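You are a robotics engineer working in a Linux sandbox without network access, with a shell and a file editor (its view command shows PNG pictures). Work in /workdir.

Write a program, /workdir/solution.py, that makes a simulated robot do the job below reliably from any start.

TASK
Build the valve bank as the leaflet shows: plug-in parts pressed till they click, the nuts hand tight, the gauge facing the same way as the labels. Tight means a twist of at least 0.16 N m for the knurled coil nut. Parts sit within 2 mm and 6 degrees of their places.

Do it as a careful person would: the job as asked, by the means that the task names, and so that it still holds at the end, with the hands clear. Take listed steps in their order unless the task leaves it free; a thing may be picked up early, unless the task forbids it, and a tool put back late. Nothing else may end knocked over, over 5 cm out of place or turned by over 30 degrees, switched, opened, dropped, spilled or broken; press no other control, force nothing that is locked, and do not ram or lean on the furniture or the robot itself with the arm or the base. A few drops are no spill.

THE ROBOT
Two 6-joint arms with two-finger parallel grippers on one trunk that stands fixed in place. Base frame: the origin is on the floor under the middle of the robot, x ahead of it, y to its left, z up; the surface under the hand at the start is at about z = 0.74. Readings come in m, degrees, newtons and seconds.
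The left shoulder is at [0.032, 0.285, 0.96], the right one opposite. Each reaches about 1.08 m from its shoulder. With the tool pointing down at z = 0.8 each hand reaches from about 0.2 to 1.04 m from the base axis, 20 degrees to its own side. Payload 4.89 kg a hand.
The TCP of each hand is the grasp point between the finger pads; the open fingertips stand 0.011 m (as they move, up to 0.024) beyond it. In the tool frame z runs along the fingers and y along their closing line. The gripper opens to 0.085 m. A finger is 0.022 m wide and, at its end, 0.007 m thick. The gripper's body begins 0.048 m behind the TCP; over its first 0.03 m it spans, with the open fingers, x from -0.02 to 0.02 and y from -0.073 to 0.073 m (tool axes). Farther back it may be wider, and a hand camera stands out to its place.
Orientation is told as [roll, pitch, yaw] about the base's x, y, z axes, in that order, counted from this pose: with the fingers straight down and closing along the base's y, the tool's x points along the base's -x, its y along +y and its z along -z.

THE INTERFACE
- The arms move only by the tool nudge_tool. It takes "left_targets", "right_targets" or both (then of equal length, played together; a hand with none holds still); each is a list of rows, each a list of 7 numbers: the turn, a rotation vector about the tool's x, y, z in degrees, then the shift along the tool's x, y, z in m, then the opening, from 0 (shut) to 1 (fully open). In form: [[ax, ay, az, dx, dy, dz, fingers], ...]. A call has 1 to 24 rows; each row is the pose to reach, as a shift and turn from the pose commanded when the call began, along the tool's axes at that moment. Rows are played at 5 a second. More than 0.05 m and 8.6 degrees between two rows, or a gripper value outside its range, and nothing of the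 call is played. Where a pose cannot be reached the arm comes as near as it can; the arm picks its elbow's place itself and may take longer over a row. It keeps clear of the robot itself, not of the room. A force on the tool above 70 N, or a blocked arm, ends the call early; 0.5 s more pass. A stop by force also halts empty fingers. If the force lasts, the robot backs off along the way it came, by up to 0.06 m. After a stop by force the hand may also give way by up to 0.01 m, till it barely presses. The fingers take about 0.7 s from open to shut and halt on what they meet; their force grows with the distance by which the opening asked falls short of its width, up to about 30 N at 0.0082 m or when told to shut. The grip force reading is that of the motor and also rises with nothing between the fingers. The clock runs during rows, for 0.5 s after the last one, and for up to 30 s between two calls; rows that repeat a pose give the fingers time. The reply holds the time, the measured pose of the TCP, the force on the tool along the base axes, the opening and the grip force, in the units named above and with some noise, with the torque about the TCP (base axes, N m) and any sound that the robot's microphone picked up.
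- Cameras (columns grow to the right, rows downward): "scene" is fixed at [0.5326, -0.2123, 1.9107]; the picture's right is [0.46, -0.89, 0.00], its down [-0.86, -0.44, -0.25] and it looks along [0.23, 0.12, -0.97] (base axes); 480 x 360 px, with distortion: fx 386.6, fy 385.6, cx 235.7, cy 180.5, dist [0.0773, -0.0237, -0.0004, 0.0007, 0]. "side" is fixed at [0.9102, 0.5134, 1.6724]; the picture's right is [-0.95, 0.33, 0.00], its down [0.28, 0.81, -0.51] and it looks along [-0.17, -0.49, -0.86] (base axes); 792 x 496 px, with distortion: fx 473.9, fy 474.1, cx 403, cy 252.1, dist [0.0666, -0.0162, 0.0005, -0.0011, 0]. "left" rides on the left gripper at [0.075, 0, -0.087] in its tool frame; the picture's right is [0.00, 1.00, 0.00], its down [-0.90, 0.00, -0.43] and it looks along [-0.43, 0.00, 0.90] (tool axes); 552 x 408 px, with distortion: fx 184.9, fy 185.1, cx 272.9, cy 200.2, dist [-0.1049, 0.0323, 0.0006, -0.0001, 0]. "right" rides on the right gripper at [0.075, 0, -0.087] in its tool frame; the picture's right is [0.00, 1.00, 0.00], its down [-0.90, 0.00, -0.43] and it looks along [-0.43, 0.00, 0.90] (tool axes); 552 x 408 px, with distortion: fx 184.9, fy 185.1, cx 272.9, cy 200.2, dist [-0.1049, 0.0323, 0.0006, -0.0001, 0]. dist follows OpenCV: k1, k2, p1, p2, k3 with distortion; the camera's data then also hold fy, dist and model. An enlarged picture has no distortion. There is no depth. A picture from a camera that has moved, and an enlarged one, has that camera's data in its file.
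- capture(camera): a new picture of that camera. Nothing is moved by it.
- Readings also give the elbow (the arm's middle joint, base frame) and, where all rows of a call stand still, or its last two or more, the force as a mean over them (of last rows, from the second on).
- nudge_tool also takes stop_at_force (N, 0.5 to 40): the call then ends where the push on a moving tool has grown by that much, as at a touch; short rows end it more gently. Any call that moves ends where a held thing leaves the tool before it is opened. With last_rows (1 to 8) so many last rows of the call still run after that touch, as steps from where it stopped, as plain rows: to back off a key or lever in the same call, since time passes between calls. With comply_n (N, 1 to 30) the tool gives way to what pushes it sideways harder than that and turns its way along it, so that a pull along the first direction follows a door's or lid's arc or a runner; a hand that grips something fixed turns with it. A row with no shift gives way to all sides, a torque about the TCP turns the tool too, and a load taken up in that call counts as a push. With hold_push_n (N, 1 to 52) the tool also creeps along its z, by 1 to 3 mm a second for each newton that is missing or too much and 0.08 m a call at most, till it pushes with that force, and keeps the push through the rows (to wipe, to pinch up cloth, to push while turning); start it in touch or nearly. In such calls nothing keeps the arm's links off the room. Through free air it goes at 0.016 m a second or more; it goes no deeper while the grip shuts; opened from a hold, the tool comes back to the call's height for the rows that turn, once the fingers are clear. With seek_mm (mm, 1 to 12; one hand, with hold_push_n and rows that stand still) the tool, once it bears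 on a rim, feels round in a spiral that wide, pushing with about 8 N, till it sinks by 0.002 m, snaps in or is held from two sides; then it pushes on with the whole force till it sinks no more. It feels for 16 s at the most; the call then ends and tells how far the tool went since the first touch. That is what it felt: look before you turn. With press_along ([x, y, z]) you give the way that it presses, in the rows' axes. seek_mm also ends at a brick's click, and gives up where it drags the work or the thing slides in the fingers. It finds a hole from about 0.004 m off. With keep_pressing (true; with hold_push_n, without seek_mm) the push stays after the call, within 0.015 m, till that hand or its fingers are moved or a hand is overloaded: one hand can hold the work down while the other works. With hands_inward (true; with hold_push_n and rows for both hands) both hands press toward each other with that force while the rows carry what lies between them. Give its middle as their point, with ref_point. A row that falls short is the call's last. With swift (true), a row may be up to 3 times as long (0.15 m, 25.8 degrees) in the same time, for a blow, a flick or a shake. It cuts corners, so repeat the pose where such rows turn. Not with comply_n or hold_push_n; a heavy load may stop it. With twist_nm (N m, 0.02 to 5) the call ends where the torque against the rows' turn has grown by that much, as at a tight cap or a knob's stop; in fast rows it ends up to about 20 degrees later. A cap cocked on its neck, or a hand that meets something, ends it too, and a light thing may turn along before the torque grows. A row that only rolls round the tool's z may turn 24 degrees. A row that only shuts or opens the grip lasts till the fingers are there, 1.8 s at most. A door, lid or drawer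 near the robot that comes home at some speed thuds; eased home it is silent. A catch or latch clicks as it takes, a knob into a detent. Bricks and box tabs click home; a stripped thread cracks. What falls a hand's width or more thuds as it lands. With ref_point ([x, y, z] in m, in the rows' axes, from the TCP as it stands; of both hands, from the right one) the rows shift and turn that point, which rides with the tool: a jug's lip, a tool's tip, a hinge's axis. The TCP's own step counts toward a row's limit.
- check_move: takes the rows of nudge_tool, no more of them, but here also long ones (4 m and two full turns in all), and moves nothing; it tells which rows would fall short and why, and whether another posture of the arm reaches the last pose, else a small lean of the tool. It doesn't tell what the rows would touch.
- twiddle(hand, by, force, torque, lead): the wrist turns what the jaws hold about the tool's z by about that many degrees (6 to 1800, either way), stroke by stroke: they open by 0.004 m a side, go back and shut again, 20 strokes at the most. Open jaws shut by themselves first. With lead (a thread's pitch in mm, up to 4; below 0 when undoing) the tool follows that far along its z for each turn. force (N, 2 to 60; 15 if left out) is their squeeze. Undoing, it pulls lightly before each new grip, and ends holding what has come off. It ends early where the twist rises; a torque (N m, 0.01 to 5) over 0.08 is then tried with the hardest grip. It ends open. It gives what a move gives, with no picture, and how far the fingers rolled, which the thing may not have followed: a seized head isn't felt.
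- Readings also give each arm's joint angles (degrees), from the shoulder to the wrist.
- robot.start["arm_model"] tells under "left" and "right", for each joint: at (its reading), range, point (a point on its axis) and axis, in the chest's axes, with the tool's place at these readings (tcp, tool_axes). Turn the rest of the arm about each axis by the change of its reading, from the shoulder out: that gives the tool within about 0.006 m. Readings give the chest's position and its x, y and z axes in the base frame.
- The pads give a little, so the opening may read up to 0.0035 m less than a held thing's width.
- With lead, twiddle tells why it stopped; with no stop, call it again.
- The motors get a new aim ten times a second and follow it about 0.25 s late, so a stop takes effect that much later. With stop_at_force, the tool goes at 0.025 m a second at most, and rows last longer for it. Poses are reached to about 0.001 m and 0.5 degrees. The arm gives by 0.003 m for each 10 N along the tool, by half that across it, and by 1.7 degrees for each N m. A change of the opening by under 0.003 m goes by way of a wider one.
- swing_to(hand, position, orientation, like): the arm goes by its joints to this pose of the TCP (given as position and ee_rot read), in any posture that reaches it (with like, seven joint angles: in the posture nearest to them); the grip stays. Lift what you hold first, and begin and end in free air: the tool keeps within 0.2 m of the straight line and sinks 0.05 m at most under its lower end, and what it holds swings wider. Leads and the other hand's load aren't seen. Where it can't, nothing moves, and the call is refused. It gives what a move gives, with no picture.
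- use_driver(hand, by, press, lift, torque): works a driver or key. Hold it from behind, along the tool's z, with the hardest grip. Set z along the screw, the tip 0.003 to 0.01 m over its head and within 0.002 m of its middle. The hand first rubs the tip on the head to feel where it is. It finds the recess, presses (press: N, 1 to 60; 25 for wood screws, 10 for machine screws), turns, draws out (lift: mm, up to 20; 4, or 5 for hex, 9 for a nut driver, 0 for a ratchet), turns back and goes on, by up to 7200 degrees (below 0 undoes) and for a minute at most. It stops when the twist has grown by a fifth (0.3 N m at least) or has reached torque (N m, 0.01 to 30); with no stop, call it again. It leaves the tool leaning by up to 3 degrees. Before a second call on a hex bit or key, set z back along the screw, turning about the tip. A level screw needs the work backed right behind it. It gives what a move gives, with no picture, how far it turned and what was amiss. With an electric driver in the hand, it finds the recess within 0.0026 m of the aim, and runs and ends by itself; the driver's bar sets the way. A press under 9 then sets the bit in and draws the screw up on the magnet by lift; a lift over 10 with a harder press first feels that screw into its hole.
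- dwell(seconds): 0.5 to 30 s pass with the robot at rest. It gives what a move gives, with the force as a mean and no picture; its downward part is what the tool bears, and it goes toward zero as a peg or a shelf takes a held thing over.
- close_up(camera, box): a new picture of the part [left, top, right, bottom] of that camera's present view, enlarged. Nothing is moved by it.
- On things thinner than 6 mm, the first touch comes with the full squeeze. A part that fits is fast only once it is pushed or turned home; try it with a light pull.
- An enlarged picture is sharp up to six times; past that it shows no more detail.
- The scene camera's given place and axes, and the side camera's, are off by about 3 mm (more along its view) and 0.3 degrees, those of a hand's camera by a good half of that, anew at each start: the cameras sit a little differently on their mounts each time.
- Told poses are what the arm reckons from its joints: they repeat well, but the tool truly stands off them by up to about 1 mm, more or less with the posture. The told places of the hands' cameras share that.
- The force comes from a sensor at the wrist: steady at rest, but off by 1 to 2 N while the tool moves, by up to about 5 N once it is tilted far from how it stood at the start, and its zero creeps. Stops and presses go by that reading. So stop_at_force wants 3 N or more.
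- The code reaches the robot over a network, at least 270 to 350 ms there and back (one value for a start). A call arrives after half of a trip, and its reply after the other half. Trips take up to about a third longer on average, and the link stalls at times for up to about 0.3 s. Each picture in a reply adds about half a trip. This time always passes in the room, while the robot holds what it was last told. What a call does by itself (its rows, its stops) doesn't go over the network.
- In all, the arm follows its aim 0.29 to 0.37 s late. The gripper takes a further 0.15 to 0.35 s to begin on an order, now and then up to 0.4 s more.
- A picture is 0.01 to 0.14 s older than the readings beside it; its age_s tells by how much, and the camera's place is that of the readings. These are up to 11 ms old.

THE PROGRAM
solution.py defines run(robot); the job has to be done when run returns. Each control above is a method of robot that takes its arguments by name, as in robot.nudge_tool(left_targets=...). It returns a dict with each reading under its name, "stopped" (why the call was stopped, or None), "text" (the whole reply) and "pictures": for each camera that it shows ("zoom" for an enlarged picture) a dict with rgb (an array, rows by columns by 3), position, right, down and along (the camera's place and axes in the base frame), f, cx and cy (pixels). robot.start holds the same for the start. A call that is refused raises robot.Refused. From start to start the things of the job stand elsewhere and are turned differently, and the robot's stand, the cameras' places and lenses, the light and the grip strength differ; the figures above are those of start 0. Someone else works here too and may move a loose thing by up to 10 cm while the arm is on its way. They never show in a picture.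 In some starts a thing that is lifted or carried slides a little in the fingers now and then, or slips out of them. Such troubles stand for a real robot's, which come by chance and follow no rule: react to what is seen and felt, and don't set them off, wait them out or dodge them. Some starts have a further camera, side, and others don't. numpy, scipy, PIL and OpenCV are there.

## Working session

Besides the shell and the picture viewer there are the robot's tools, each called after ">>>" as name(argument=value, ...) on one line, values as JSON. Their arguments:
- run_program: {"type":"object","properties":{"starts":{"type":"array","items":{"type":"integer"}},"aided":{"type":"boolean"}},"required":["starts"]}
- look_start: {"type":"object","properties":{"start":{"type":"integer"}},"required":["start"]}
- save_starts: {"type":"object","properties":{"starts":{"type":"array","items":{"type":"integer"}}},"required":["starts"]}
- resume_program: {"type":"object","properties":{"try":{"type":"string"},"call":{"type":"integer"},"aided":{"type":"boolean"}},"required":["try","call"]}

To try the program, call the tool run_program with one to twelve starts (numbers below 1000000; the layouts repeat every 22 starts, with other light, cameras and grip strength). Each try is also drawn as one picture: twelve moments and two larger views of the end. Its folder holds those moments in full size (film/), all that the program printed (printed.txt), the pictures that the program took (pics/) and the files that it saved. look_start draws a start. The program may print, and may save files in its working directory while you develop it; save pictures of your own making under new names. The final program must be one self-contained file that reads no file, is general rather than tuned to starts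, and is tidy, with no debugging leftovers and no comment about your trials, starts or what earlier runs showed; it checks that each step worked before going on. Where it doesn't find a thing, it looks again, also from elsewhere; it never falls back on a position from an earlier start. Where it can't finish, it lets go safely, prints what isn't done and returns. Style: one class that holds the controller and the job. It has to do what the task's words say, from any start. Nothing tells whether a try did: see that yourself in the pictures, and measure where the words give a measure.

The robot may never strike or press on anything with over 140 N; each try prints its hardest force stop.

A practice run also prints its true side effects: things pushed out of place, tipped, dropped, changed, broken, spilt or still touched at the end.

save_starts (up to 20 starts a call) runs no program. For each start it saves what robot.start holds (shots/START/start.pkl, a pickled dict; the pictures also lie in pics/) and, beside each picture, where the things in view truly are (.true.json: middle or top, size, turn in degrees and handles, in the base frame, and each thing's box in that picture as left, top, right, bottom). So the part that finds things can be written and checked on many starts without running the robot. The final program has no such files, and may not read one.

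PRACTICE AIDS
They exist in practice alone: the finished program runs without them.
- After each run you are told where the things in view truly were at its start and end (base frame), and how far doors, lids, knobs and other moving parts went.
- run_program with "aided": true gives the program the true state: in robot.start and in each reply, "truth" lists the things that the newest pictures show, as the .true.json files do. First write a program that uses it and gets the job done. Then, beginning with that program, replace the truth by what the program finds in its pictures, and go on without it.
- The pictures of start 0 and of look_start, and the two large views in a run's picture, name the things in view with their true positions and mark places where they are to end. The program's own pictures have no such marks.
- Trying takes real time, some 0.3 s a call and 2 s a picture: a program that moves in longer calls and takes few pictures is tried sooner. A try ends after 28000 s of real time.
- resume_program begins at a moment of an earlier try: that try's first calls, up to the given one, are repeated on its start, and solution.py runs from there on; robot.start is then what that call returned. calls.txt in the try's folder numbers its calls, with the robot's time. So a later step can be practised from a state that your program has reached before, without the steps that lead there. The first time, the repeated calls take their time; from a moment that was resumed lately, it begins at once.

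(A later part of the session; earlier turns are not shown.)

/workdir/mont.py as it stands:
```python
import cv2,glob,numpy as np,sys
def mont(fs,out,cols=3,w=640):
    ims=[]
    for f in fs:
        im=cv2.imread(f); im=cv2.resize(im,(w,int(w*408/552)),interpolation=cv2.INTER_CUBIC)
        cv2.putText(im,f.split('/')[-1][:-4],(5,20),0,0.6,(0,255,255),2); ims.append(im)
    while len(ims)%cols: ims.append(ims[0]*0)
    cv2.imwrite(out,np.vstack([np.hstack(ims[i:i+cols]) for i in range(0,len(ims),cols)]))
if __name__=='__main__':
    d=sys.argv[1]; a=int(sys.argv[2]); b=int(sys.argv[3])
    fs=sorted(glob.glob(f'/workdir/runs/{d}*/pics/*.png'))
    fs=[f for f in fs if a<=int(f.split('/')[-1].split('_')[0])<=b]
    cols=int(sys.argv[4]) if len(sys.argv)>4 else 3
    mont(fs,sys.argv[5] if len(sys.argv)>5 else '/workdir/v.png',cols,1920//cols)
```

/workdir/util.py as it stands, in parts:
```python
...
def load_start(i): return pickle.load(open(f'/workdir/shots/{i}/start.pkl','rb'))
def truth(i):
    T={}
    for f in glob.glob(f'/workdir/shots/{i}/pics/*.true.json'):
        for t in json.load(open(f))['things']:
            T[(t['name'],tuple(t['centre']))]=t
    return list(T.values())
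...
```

View /workdir/start0/pics/000_scene.png

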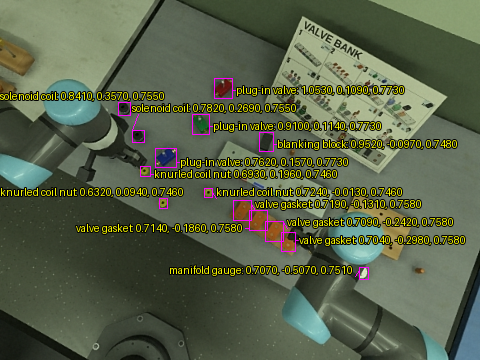

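View /workdir/start0/pics/000_right.png

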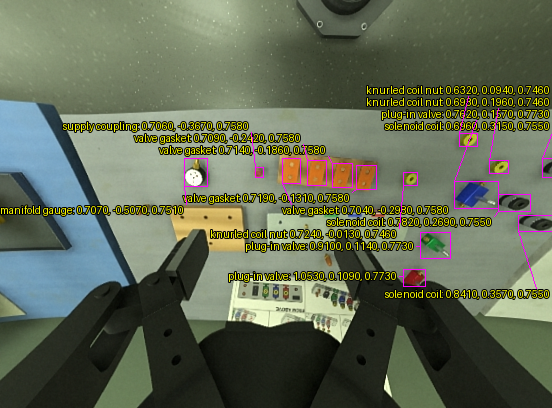

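```bash
cd /workdir && cat b4.py b5.py; python3 mont.py 005_start21 40 56 3 v.png; ls runs/005_start21 runs/005_start21/pics | head -100; python3 -c "
from util import *
for t in sorted(truth(21),key=lambda t:t['name']): print(t)
s=load_start(21)
print(s['arm_model'])
print(s['text'])
"
```

```text
exec(open('/workdir/bundle.py').read())
np.set_printoptions(precision=4,suppress=True,linewidth=150)
import pickle,sys
src=open('b2.py').read()
exec(src[src.index('def manifold'):src.index('G=[]')])
cams=pickle.load(open('cams.pkl','rb'))
P.update(H=26,bev=0.9,pr=3.9,ph=11,pc=1.5,pt=2.6,fz=-13.1,fw=6.4,hr=4.4,gx=17.4,cx=-24.6,s1=21.4,s2=-22.6)
S=manifold(P)
for n in('005','007','010','012','015'):
    v=View(load_pic(f'runs/004_start21/pics/{n}_zoom'),corr(cams[0]))
    T,q=fit([v],S,shift(0.8495,-0.168,0.7685),np.eye(6)[[0,1,2,5]],reaches=(10,10,6,6,4,3,2,2))
    print(n,T[:3,3],rotation_between(np.eye(4),T),q)
# fingers
MOUNT=np.eye(4)
log=pickle.load(open('runs/005_start21/log.pkl','rb'))
fs=sorted(glob.glob('runs/005_start21/pics/*zoom.png'))
Ms=[]
for r,f in zip(log,fs):
    T=np.eye(4); T[:3,3]=r['right_position']; T[:3,:3]=Rotation.from_euler('xyz',r['right_ee_rot'],degrees=True).as_matrix()@np.diag([-1,1,-1])
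    M=inverse(T)@View(load_pic(f)).pose
    Ms.append([*M[:3,3]*1000,*Rotation.from_matrix(M[:3,:3]).as_euler('zyx',degrees=True)])
print(np.array(Ms)); print(np.mean(Ms,0))
exec(open('/workdir/bundle.py').read())
np.set_printoptions(precision=2,suppress=True,linewidth=150)
import pickle,sys
from util import *
MR=turn(Y,-25.52)[:3,:3]@turn(Z,90)[:3,:3]
for d in('005_start21','005_start3'):
    log=pickle.load(open(f'runs/{d}/log.pkl','rb'))
    fs=sorted(glob.glob(f'runs/{d}/pics/*zoom.png'))
    A=[];b=[]
    for r,f in zip(log,fs):
        C=View(load_pic(f)).pose
        R=C[:3,:3]@MR.T
        R2=Rotation.from_euler('xyz',r['right_ee_rot'],degrees=True).as_matrix()@np.diag([-1,1,-1])
        A.append(np.hstack([R,np.eye(3)])); b.append((C[:3,3]-r['right_position'])*1000)
    x=np.linalg.lstsq(np.vstack(A),np.concatenate(b),rcond=None)[0]
    print(d,x); print((np.concatenate(b)-np.vstack(A)@x).reshape(-1,3).T)
for i in range(22):
    s=load_start(i); out=[]
    for h in('left','right'):
        C=View(s['pictures'][h]).pose; R=C[:3,:3]@MR.T
        out.append((C[:3,3]-s[h+'_position'])*1000-R@[75.3,0,-87.5])
        out.append(rotation_between(shift()@np.block([[np.array(s['arm_model'][h]['tool_axes']).T,np.zeros((3,1))],[np.zeros((1,3)),1]]),np.block([[R,np.zeros((3,1))],[np.zeros((1,3)),1]])))
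        out.append((np.array(s['arm_model'][h]['tcp'])@np.array(s['chest axes'])+s['chest position']-s[h+'_position'])*1000)
    print(i,*out)
runs/005_start21:
calls.txt
film
film.png
log.pkl
pics
printed.txt
solution.py

runs/005_start21/pics:
000_left.json
000_left.png
000_right.json
000_right.png
000_scene.json
000_scene.png
000_side.json
000_side.png
003_zoom.json
003_zoom.png
006_zoom.json
006_zoom.png
008_zoom.json
008_zoom.png
011_zoom.json
011_zoom.png
013_zoom.json
013_zoom.png
016_zoom.json
016_zoom.png
018_zoom.json
018_zoom.png
020_zoom.json
020_zoom.png
023_zoom.json
023_zoom.png
025_zoom.json
025_zoom.png
028_zoom.json
028_zoom.png
031_zoom.json
031_zoom.png
033_zoom.json
033_zoom.png
036_zoom.json
036_zoom.png
038_zoom.json
038_zoom.png
042_zoom.json
042_zoom.png
044_zoom.json
044_zoom.png
047_zoom.json
047_zoom.png
049_zoom.json
049_zoom.png
052_zoom.json
052_zoom.png
053_right.json
053_right.png
054_zoom.json
054_zoom.png
092_zoom.json
092_zoom.png
094_zoom.json
094_zoom.png
097_zoom.json
097_zoom.png
099_zoom.json
099_zoom.png
{'name': 'blanking block', 'centre': [0.994, -0.497, 0.748], 'size': [0.03, 0.052, 0.016], 'yaw': 26.0, 'tilt': 0, 'foot_top_z': [0.74, 0.756], 'box': [-46, 258, 0, 280]}
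{'name': 'knurled coil nut', 'centre': [0.728, -0.002, 0.746], 'size': [0.026, 0.026, 0.012], 'yaw': 143.0, 'tilt': 0, 'foot_top_z': [0.74, 0.752], 'box': [125, 164, 141, 178]}
{'name': 'knurled coil nut', 'centre': [0.687, 0.348, 0.746], 'size': [0.026, 0.026, 0.012], 'yaw': -112.0, 'tilt': 0, 'foot_top_z': [0.74, 0.752], 'box': [297, 140, 312, 155]}
{'name': 'knurled coil nut', 'centre': [0.702, 0.131, 0.746], 'size': [0.026, 0.026, 0.012], 'yaw': -22.0, 'tilt': 0, 'foot_top_z': [0.74, 0.752], 'box': [185, 149, 200, 164]}
{'name': 'manifold gauge', 'centre': [0.973, -0.233, 0.751], 'size': [0.042, 0.022, 0.063], 'yaw': 171.0, 'tilt': 90, 'foot_top_z': [0.74, 0.762], 'box': [67, 251, 95, 268]}
{'name': 'plug-in valve', 'centre': [0.961, 0.046, 0.773], 'size': [0.03, 0.072, 0.067], 'yaw': -17.0, 'tilt': 0, 'foot_top_z': [0.74, 0.807]}
{'name': 'plug-in valve', 'centre': [0.626, 0.209, 0.773], 'size': [0.03, 0.072, 0.067], 'yaw': -29.0, 'tilt': 0, 'foot_top_z': [0.74, 0.807], 'box': [206, 97, 247, 129]}
{'name': 'plug-in valve', 'centre': [0.988, -0.11, 0.773], 'size': [0.03, 0.072, 0.067], 'yaw': 33.0, 'tilt': 0, 'foot_top_z': [0.74, 0.807], 'box': [110, 254, 140, 284]}
{'name': 'solenoid coil', 'centre': [0.842, 0.206, 0.755], 'size': [0.032, 0.032, 0.03], 'yaw': -172.0, 'tilt': 0, 'foot_top_z': [0.74, 0.77], 'box': [227, 211, 243, 231]}
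{'name': 'solenoid coil', 'centre': [0.634, 0.002, 0.755], 'size': [0.032, 0.032, 0.03], 'yaw': 146.0, 'tilt': 0, 'foot_top_z': [0.74, 0.77], 'box': [101, 113, 132, 134]}
{'name': 'solenoid coil', 'centre': [0.939, 0.308, 0.755], 'size': [0.032, 0.032, 0.03], 'yaw': 94.0, 'tilt': 0, 'foot_top_z': [0.74, 0.77], 'box': [275, 246, 288, 264]}
{'name': 'supply coupling', 'centre': [0.676, -0.503, 0.758], 'size': [0.019, 0.016, 0.036], 'yaw': -65.0, 'tilt': 0, 'foot_top_z': [0.74, 0.776]}
{'name': 'valve gasket', 'centre': [0.682, -0.108, 0.758], 'size': [0.032, 0.054, 0.003], 'yaw': -94.0, 'tilt': 0, 'foot_top_z': [0.757, 0.76], 'box': [55, 136, 85, 165]}
{'name': 'valve gasket', 'centre': [0.678, -0.164, 0.758], 'size': [0.032, 0.054, 0.003], 'yaw': -94.0, 'tilt': 0, 'foot_top_z': [0.757, 0.76], 'box': [22, 133, 56, 163]}
{'name': 'valve gasket', 'centre': [0.674, -0.22, 0.758], 'size': [0.032, 0.054, 0.003], 'yaw': -94.0, 'tilt': 0, 'foot_top_z': [0.757, 0.76], 'box': [-22, 128, 25, 162]}
{'name': 'valve gasket', 'centre': [0.67, -0.276, 0.758], 'size': [0.032, 0.054, 0.003], 'yaw': -94.0, 'tilt': 0, 'foot_top_z': [0.757, 0.76], 'box': [-77, 122, -13, 159]}
{'left': {'at': [-0.29, 22.25, 0.0, 81.86, 104.14, 90.0, -0.32], 'range': [[-170.0, 170.0], [-95.0, 112.0], [0.0, 0.0], [2.0, 164.0], [-66.0, 273.0], [-170.0, 170.0], [-175.0, 175.0]], 'point': [[0.06, 0.42, 0.0], [0.0607, 0.282, 0.0], [0.0607, 0.282, 0.0], [0.221, 0.4138, 0.3933], [0.6012, 0.4157, 0.2978], [0.6018, 0.2887, 0.2978], [0.7018, 0.2892, 0.1978]], 'axis': [[0.0, 0.0, -1.0], [-0.005, 1.0, 0.0], [0.0, 0.0, 0.0], [-0.005, 1.0, 0.0], [0.005, -1.0, 0.0], [1.0, 0.005, 0.0006], [-0.0006, 0.0, 1.0]], 'slides': [False, False, False, False, False, False, False], 'tcp': [0.7019, 0.2892, 0.0558], 'tool_axes': [[-1.0, 0.0007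, -0.0006], [0.0007, 1.0, 0.0], [0.0006, 0.0, -1.0]]}, 'right': {'at': [2.68, -6.5, 0.0, 104.85, 98.36, 90.01, 2.66], 'range': [[-170.0, 170.0], [-95.0, 112.0], [0.0, 0.0], [2.0, 164.0], [-66.0, 273.0], [-170.0, 170.0], [-175.0, 175.0]], 'point': [[0.06, -0.42, 0.0], [0.0536, -0.2822, 0.0], [0.0536, -0.2822, 0.0], [0.0116, -0.4153, 0.4223], [0.399, -0.3971, 0.3653], [0.3931, -0.2703, 0.3653], [0.493, -0.2656, 0.2654]], 'axis': [[0.0, 0.0, 1.0], [-0.0467, 0.9989, 0.0], [0.0, 0.0, 0.0], [-0.0467, 0.9989, 0.0], [0.0467, -0.9989, 0.0], [-0.9989, -0.0467, -0.0002], [0.0002, -0.0001, -1.0]], 'slides': [False, False, False, False, False, False, False], 'tcp': [0.493, -0.2656, 0.1233], 'tool_axes': [[-1.0, -0.0003, -0.0002], [-0.0003, 1.0, -0.0001], [0.0002, -0.0001, -1.0]]}}
time: 0.0
left_position: [0.7019, 0.2889, 1.0159]
left_ee_rot: [0.0, 0.0, -0.1]
left_wrist_force: [0.0, 0.0, 0.0]
left_ft_torque: [0.0, 0.0, 0.0]
left_finger_gap: 0.0851
left_gripper_force: 0.0
left_joint angles: [-0.3, 22.3, 0.0, 81.9, 104.1, 90.0, -0.3]
left_elbow: [0.221, 0.414, 1.353]
right_position: [0.4928, -0.2658, 1.0832]
right_ee_rot: [0.0, 0.0, 0.0]
right_wrist_force: [0.0, 0.0, 0.0]
right_ft_torque: [0.0, 0.0, 0.0]
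right_finger_gap: 0.0851
right_gripper_force: 0.1
right_joint angles: [2.7, -6.5, 0.0, 104.9, 98.4, 90.0, 2.7]
right_elbow: [0.011, -0.415, 1.3821]
chest position: [0.0001, -0.0001, 0.9599]
chest axes: [[1.0, -0.0004, 0.0], [0.0004, 1.0, 0.0], [0.0, 0.0, 1.0]]
```

View /workdir/v.png

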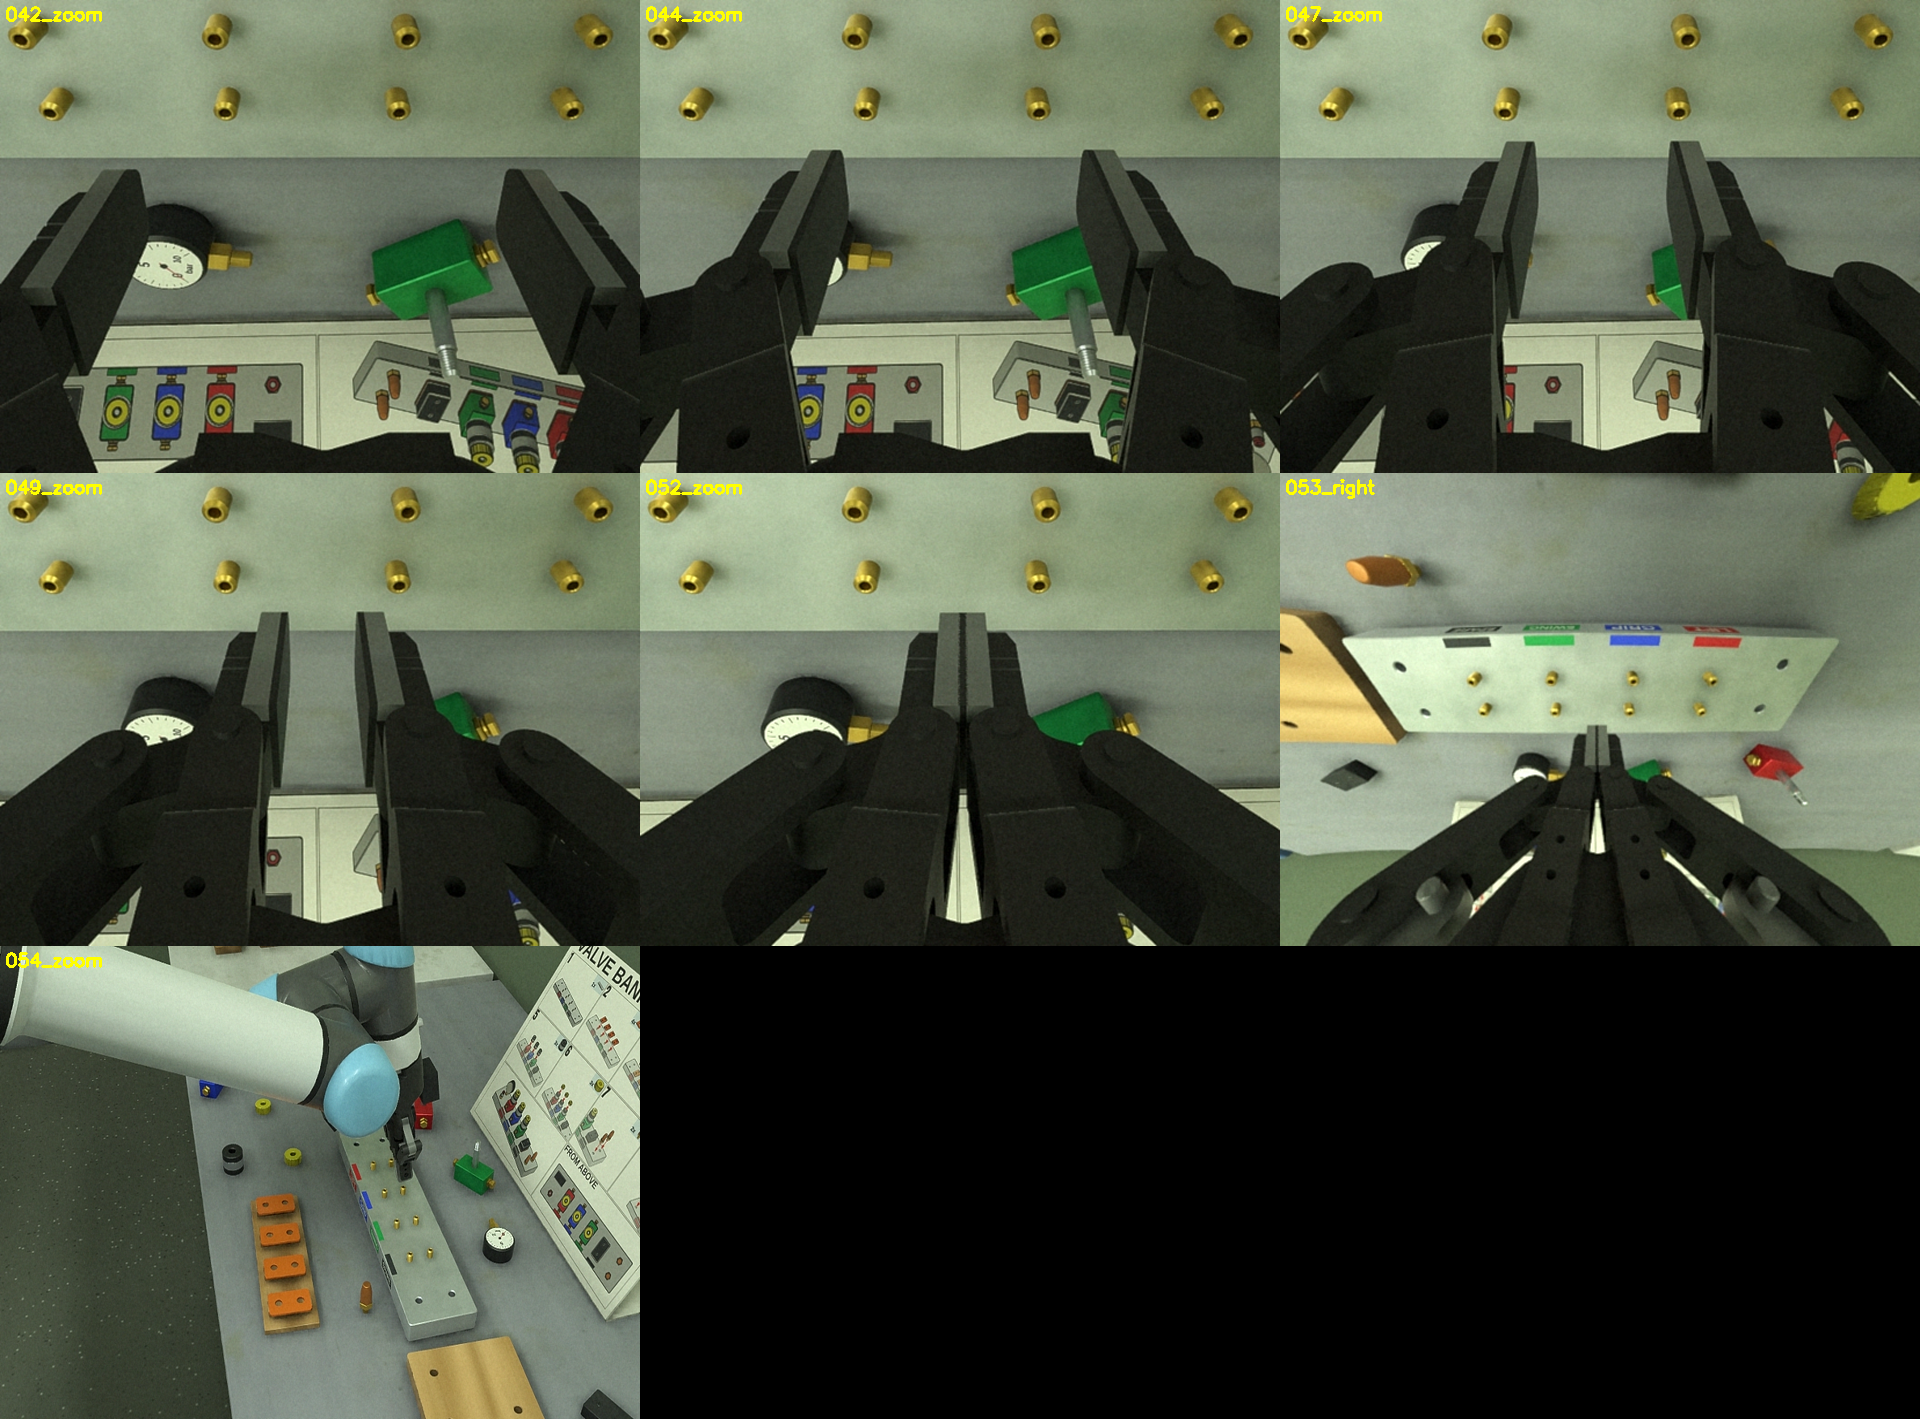

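```bash
cd /workdir && ls runs/003_start21/pics runs/004_start21/pics | grep png | tr '\n' ' '; python3 mont.py 004_start21 15 66 5 v2.png; python3 mont.py 005_start3 90 120 3 v3.png
```

```text
000_left.png 000_right.png 000_scene.png 000_side.png 001_zoom.png 002_zoom.png 003_zoom.png 004_zoom.png 005_zoom.png 006_zoom.png 007_zoom.png 000_left.png 000_right.png 000_scene.png 000_side.png 002_right.png 005_zoom.png 007_zoom.png 010_zoom.png 012_zoom.png 015_zoom.png 017_zoom.png 020_zoom.png 022_zoom.png 025_zoom.png 027_zoom.png 030_zoom.png 032_zoom.png 035_zoom.png 037_zoom.png 040_zoom.png 042_zoom.png 045_zoom.png 047_zoom.png 050_zoom.png 052_zoom.png 055_zoom.png 058_zoom.png 061_zoom.png 064_zoom.png 
```

View /workdir/v2.png

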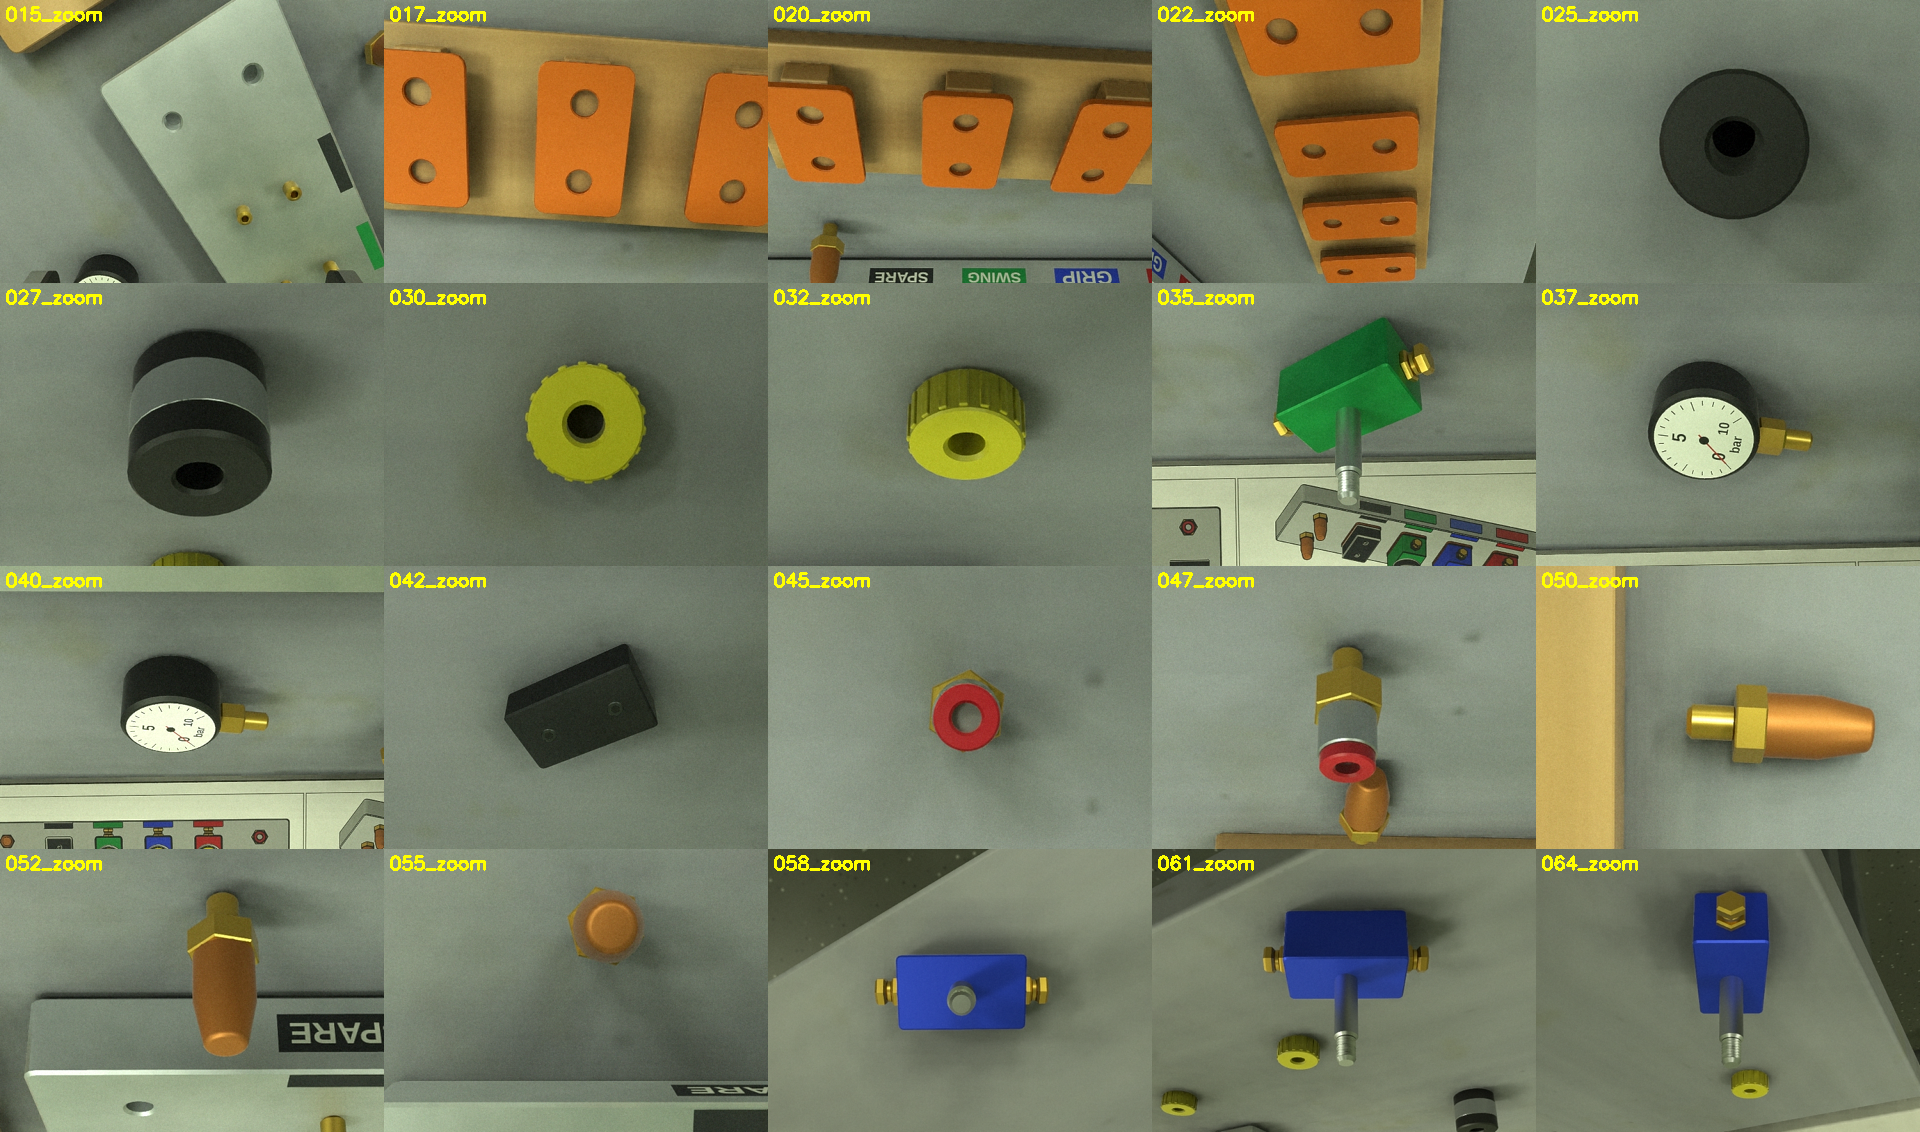

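View /workdir/v3.png

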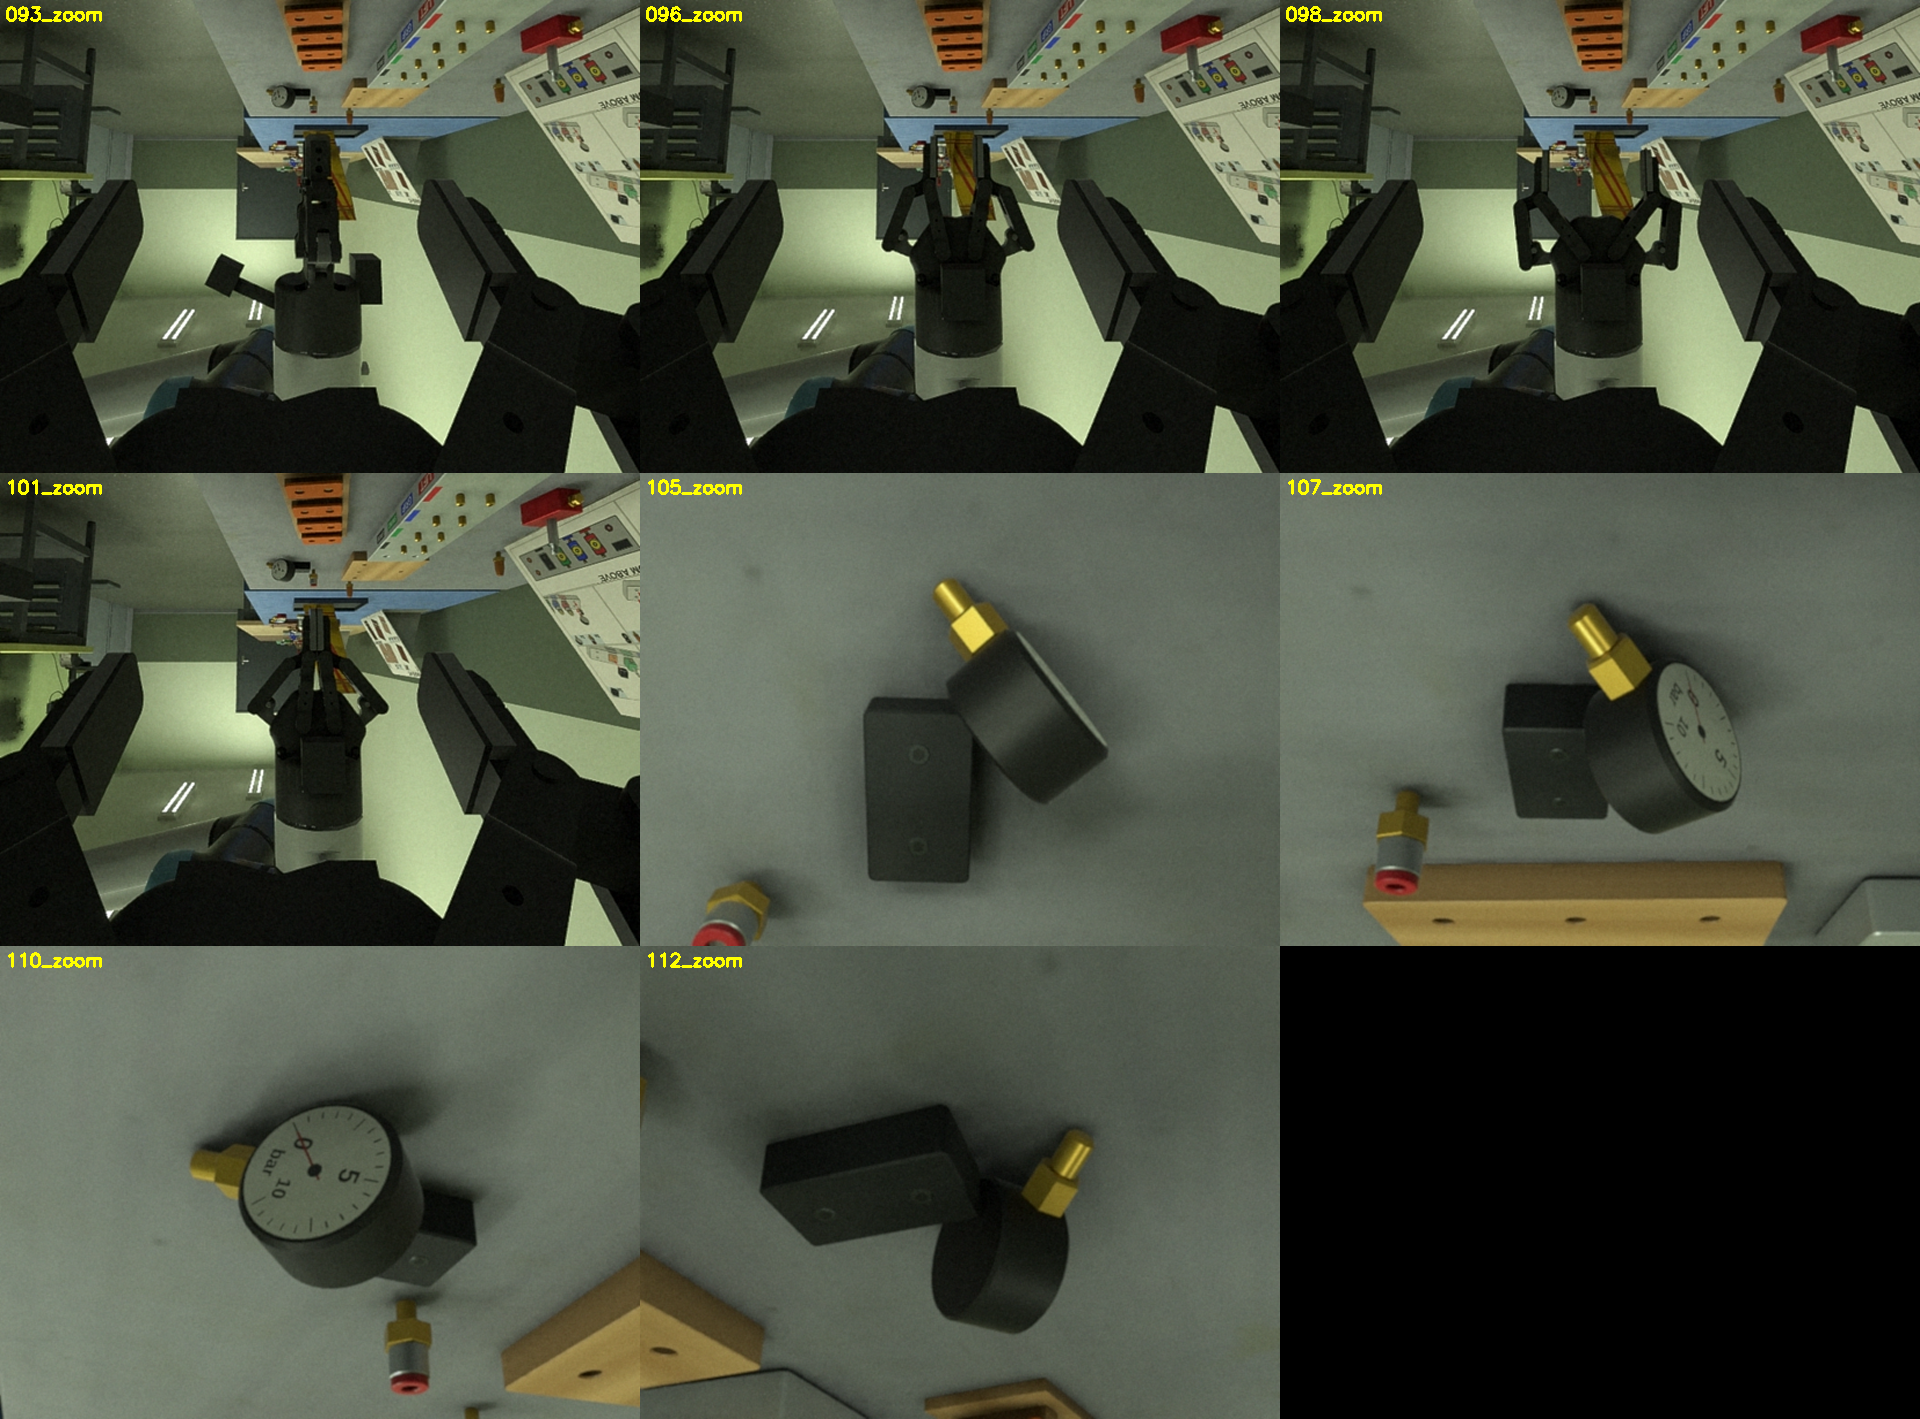

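```bash
cd /workdir && python3 b5.py | cut -c1-200 | tail -32; grep -A40 dwell runs/005_start21/printed.txt | cut -c1-170 | head -40
python3 - <<'E'
import cv2,numpy as np
a=cv2.imread('/workdir/runs/005_start21/pics/042_zoom.png');b=cv2.imread('/workdir/runs/005_start21/pics/047_zoom.png')
f=lambda im:cv2.resize((255*(im/255.)**0.55).astype(np.uint8),None,fx=4,fy=4,interpolation=cv2.INTER_CUBIC)
cv2.imwrite('/workdir/v.png',np.hstack([f(a[110:360,0:200]),f(b[110:360,120:400])]))
E
```

```text
005_start21 [ 75.13   0.19 -87.64   0.08   1.45   0.22]
[[ 0.09  0.02 -0.11  0.16  0.02  0.39  0.32  0.04  0.44 -0.06  0.48 -0.08 -0.32  0.39  0.11 -0.34 -0.34 -0.44 -0.44 -0.34]
 [ 0.59  0.   -0.13 -0.07  0.02  0.07 -0.08 -0.36  0.33 -0.1  -0.17 -0.27  0.34 -0.49  0.52 -0.04 -0.04 -0.04 -0.04 -0.04]
 [-0.2  -0.26 -0.12 -0.16  0.09  0.31 -0.09 -0.48 -0.29  0.12  0.66  0.34 -0.26 -0.36  0.42  0.06  0.06  0.05  0.05  0.06]]
005_start3 [ 75.11  -0.08 -87.24   0.8    0.44   0.19]
[[ 0.12 -0.04  0.   -0.1  -0.17  0.14 -0.11  0.07  0.02 -0.19 -0.2   0.48 -0.22  0.09  0.01  0.03  0.03  0.02  0.02  0.02]
 [-0.18  0.23  0.28  0.01  0.16  0.16 -0.18  0.05  0.13  0.   -0.25  0.1   0.51 -0.09 -0.1  -0.17 -0.17 -0.17 -0.17 -0.16]
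 [ 0.02 -0.33 -0.03  0.41  0.05  0.4   0.2  -0.66  0.34 -0.09 -0.01 -0.12  0.22 -0.1   0.27 -0.11 -0.11 -0.12 -0.11 -0.12]]
0 [-0.3  1.  -0.3] [ 0.09 -0.01  0.02] [-0.14  0.14  0.  ] [-0.87  0.96  0.42] [ 0.07 -0.02  0.01] [-0.13 -0.07  0.  ]
1 [ 0.12 -0.89 -0.35] [ 0.01  0.1  -0.04] [-0.11 -0.11  0.1 ] [ 0.57 -0.9   0.18] [-0.01  0.12 -0.05] [ 0.01 -0.    0.2 ]
2 [-0.55  1.01 -0.65] [ 0.06  0.02 -0.08] [-0.1  0.2  0. ] [-1.27  0.92  0.44] [ 0.07  0.02 -0.06] [0.  0.3 0. ]
3 [ 0.97  0.1  -0.33] [-0.03  0.04  0.  ] [ 0.14 -0.18  0.1 ] [1.04 0.53 0.05] [-0.04  0.05 -0.01] [ 0.17  0.03 -0.1 ]
4 [-0.43 -0.82 -0.44] [ 0.    0.03 -0.05] [ 0.03 -0.04  0.  ] [-0.35 -1.32  0.26] [-0.03  0.05 -0.03] [0.02 0.17 0.  ]
5 [ 0.53  0.66 -0.16] [-0.05  0.03 -0.1 ] [ 0.12 -0.21  0.1 ] [0.05 0.78 0.06] [-0.06  0.03 -0.09] [ 0.01 -0.34  0.1 ]
6 [ 0.28  0.55 -0.42] [ 0.02  0.01 -0.16] [ 0.12 -0.01 -0.1 ] [0.38 0.96 0.29] [ 0.01 -0.   -0.16] [ 0.22  0.06 -0.  ]
7 [ 1.33 -0.61 -0.18] [-0.05  0.01 -0.06] [-0.03 -0.07  0.1 ] [ 1.4  -0.33  0.3 ] [-0.03  0.03 -0.07] [-0.12 -0.04 -0.1 ]
8 [ 1.06  0.32 -0.53] [ 0.05  0.08 -0.03] [-0.23 -0.21  0.1 ] [1.13 1.15 0.34] [ 0.08  0.07 -0.03] [-0.16  0.23  0.1 ]
9 [ 1.21 -0.5  -0.27] [-0.05  0.04  0.04] [ 0.13 -0.04  0.1 ] [ 1.45 -0.3   0.16] [-0.05  0.03  0.04] [ 0.09 -0.04 -0.  ]
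10 [ 0.88 -0.28 -0.62] [-0.03  0.06  0.06] [ 0.   0.2 -0.2] [ 1.16 -0.13 -0.02] [-0.02  0.08  0.04] [ 0.   0.1 -0.3]
11 [ 0.88 -0.62 -0.32] [ 0.01  0.06 -0.02] [-0.1 -0.1  0. ] [ 1.53 -0.42  0.44] [ 0.02  0.06 -0.03] [ 0.1 -0.3  0.1]
12 [ 0.79  0.5  -0.29] [ 0.    0.06 -0.  ] [-0.11 -0.14  0.1 ] [0.96 0.83 0.4 ] [0.01 0.05 0.03] [-0.   -0.07  0.1 ]
13 [ 0.73 -0.79 -0.16] [-0.03  0.06 -0.01] [ 0.15 -0.02  0.  ] [ 0.82 -0.83  0.22] [-0.05  0.04 -0.01] [-0.15 -0.08 -0.1 ]
14 [-0.05  1.08 -0.73] [-0.02  0.1  -0.11] [-0.06  0.08  0.  ] [-0.83  1.2   0.29] [-0.01  0.09 -0.12] [-0.08  0.05  0.2 ]
15 [-0.73 -0.53 -0.23] [-0.03  0.03  0.05] [ 0.07 -0.06  0.1 ] [-0.87 -1.04  0.52] [-0.04  0.05  0.06] [ 0.06 -0.27  0.1 ]
16 [ 1.18  0.67 -0.69] [0.06 0.08 0.01] [ 0.11  0.16 -0.2 ] [0.88 1.17 0.1 ] [0.06 0.09 0.01] [-0.02  0.24 -0.1 ]
17 [ 0.48  0.64 -0.22] [ 0.01  0.   -0.08] [-0.1 -0.2  0. ] [0.43 1.03 0.11] [ 0.01 -0.02 -0.08] [ 0.   0.1 -0.1]
18 [-0.27 -0.84 -0.29] [ 0.01 -0.06 -0.11] [-0.1  0.2 -0.1] [-0.31 -1.31  0.37] [-0.01 -0.06 -0.11] [-0.2  0.1  0.1]
19 [ 1.49 -0.33 -0.21] [-0.01  0.01  0.01] [0.19 0.07 0.2 ] [1.63 0.25 0.51] [-0.01  0.    0.02] [0.17 0.24 0.1 ]
20 [ 1.28  0.3  -0.3 ] [ 0.02  0.03 -0.13] [-0.09  0.25  0.3 ] [1.11 0.69 0.31] [ 0.01  0.06 -0.13] [-0.05  0.22  0.5 ]
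21 [ 0.64  1.15 -0.47] [-0.02  0.01  0.03] [ 0.22 -0.08 -0.2 ] [0.41 1.42 0.41] [-0.02  0.01  0.03] [ 0.19 -0.1   0.  ]
dwell [ 0.2  0.2 -0.3] [0.0, -14.7, 0.2]
dwell [ 0.2  0.2 -0.2] [0.0, -14.7, 0.2]
right t 73.3 real 1.4 pos [ 0.8002 -0.0998  0.8598] err [ 0.4  0.4 -0.4] [-0.   0.3  0.2] F [0.2, 0.8, -0.9] T [-0.06, -0.01, -0.02] gap 0.0 33.9 None [] 
  corr [ 0.2  0.2 -0.2]
right t 74.4 real 0.9 pos [ 0.8002 -0.0998  0.8598] err [ 0.6  0.6 -0.6] [-0.   0.3  0.2] F [0.2, 1.0, -0.9] T [-0.09, 0.0, -0.02] gap 0.0 33.5 None [] 
  corr [ 0.2  0.2 -0.2]
right t 75.6 real 0.9 pos [ 0.8001 -0.1008  0.8611] err [ 0.7 -0.2  0.5] [-0.   0.3  0.2] F [0.3, 0.6, -0.6] T [-0.03, 0.02, -0.01] gap 0.0 33.8 None [] 
  corr [ 0.1 -0.8  1.1]
right t 76.8 real 0.9 pos [ 0.8001 -0.1007  0.8503] err [ 0.7 -0.1 -0.3] [-0.   0.1  0.2] F [0.7, 0.8, -1.4] T [-0.06, 0.03, -0.01] gap 0.0 33.4 None [] 
  down [ 0.1 -0.7 -9.7]
right t 77.9 real 0.9 pos [ 0.8002 -0.1006  0.8408] err [0.8 0.  0.2] [ 0.  -0.1  0.2] F [1.0, 1.2, -0.7] T [-0.12, 0.12, -0.03] gap 0.0 33.7 None [] 
  down [  0.2  -0.6 -19.2]
right t 79.1 real 1.4 pos [ 0.8001 -0.1005  0.8308] err [0.7 0.1 0.2] [ 0.  -0.1  0.2] F [-0.4, 1.0, -1.4] T [-0.1, -0.11, -0.02] gap 0.0 33.9 None [] 
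  down [  0.1  -0.5 -29.2]
right t 80.8 real 1.4 pos [ 0.8502 -0.2498  0.8402] err [0.2 0.2 0.2] [ 0.1  -0.1   0.23] F [0.1, 1.0, -1.0] T [-0.07, -0.02, -0.03] gap 0.0 34.0 None [] 
dwell [ 0.3 -0.1  0.1] [0.0, -15.1, 0.2]
dwell [ 0.3 -0.1  0.1] [0.0, -15.1, 0.2]
right t 86.3 real 1.5 pos [ 0.8503 -0.2501  0.8401] err [ 0.6 -0.2  0.2] [ 0.  -0.1  0.2] F [0.9, 1.5, -1.5] T [-0.15, 0.06, -0.05] gap 0.0 33.8 None [] 
  corr [ 0.3 -0.1  0.1]
right t 87.4 real 0.9 pos [ 0.8503 -0.2501  0.8401] err [ 0.9 -0.3  0.3] [ 0.  -0.1  0.2] F [0.5, 0.9, -1.4] T [-0.07, 0.02, -0.02] gap 0.0 33.8 None [] 
  corr [ 0.3 -0.1  0.1]
right t 88.7 real 0.9 pos [ 0.8494 -0.25    0.8403] err [ 0.3 -0.3  0.6] [ 0.  -0.1  0.2] F [0.0, 0.9, -1.0] T [-0.06, -0.04, -0.02] gap 0.0 33.4 None [] 
  corr [-0.6  0.   0.3]
right t 89.8 real 1.0 pos [ 0.8494 -0.2502  0.8295] err [ 0.3 -0.5 -0.2] [ 0.  -0.1  0.2] F [0.7, 1.2, -0.4] T [-0.11, 0.08, -0.02] gap 0.0 33.4 None [] 
  down [ -0.6  -0.2 -10.5]
right t 91.0 real 0.9 pos [ 0.8495 -0.2501  0.8205] err [ 0.4 -0.4  0.8] [ 0.  -0.2  0.2] F [0.4, 0.6, -0.9] T [-0.04, 0.02, -0.01] gap 0.0 33.7 None [] 
  down [ -0.5  -0.1 -19.5]
right t 92.3 real 1.4 pos [ 0.8493 -0.25    0.809 ] err [ 0.2 -0.3 -0.7] [ 0.  -0.1  0.2] F [0.2, 1.2, -0.8] T [-0.11, -0.01, -0.02] gap 0.0 33.4 None [] 
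  down [ -0.7   0.  -31. ]
right t 94.3 real 1.6 pos [ 0.8806 -0.07    0.84  ] err [0.6 0.  0. ] [-0.19 -0.1   0.05] F [0.3, 0.5, -1.1] T [-0.02, -0.01, 0.0] gap 0.0 33.9 None [] 
dwell [ 0.5  0.2 -0.1] [0.0, -15.1, 0.2]
dwell [ 0.5  0.2 -0.1] [0.0, -15.1, 0.2]
right t 99.8 real 1.4 pos [ 0.8805 -0.0698  0.8399] err [ 1.   0.4 -0.2] [ 0.  -0.1  0.2] F [0.1, 1.1, -1.2] T [-0.1, -0.03, -0.03] gap 0.0 34.0 None [] 
  corr [ 0.5  0.2 -0.1]
right t 101.0 real 0.9 pos [ 0.8793 -0.0698  0.84  ] err [ 0.3  0.6 -0.2] [ 0.  -0.1  0.2] F [0.0, 1.0, -1.5] T [-0.09, -0.06, -0.03] gap 0.0 34.1 None [] 
  corr [-0.7  0.2  0. ]
right t 102.2 real 0.8 pos [ 0.8805 -0.0708  0.84  ] err [ 0.8 -0.2 -0.2] [ 0.  -0.1  0.2] F [0.0, 1.2, -1.9] T [-0.12, -0.06, -0.03] gap 0.0 33.5 None [] 
  corr [ 0.5 -0.8  0. ]
right t 103.4 real 0.9 pos [ 0.8805 -0.0708  0.8302] err [ 0.8 -0.2  0. ] [ 0.  -0.1  0.2] F [0.4, 0.9, -1.0] T [-0.08, 0.03, -0.02] gap 0.0 33.5 None [] 
  down [ 0.5 -0.8 -9.8]
```

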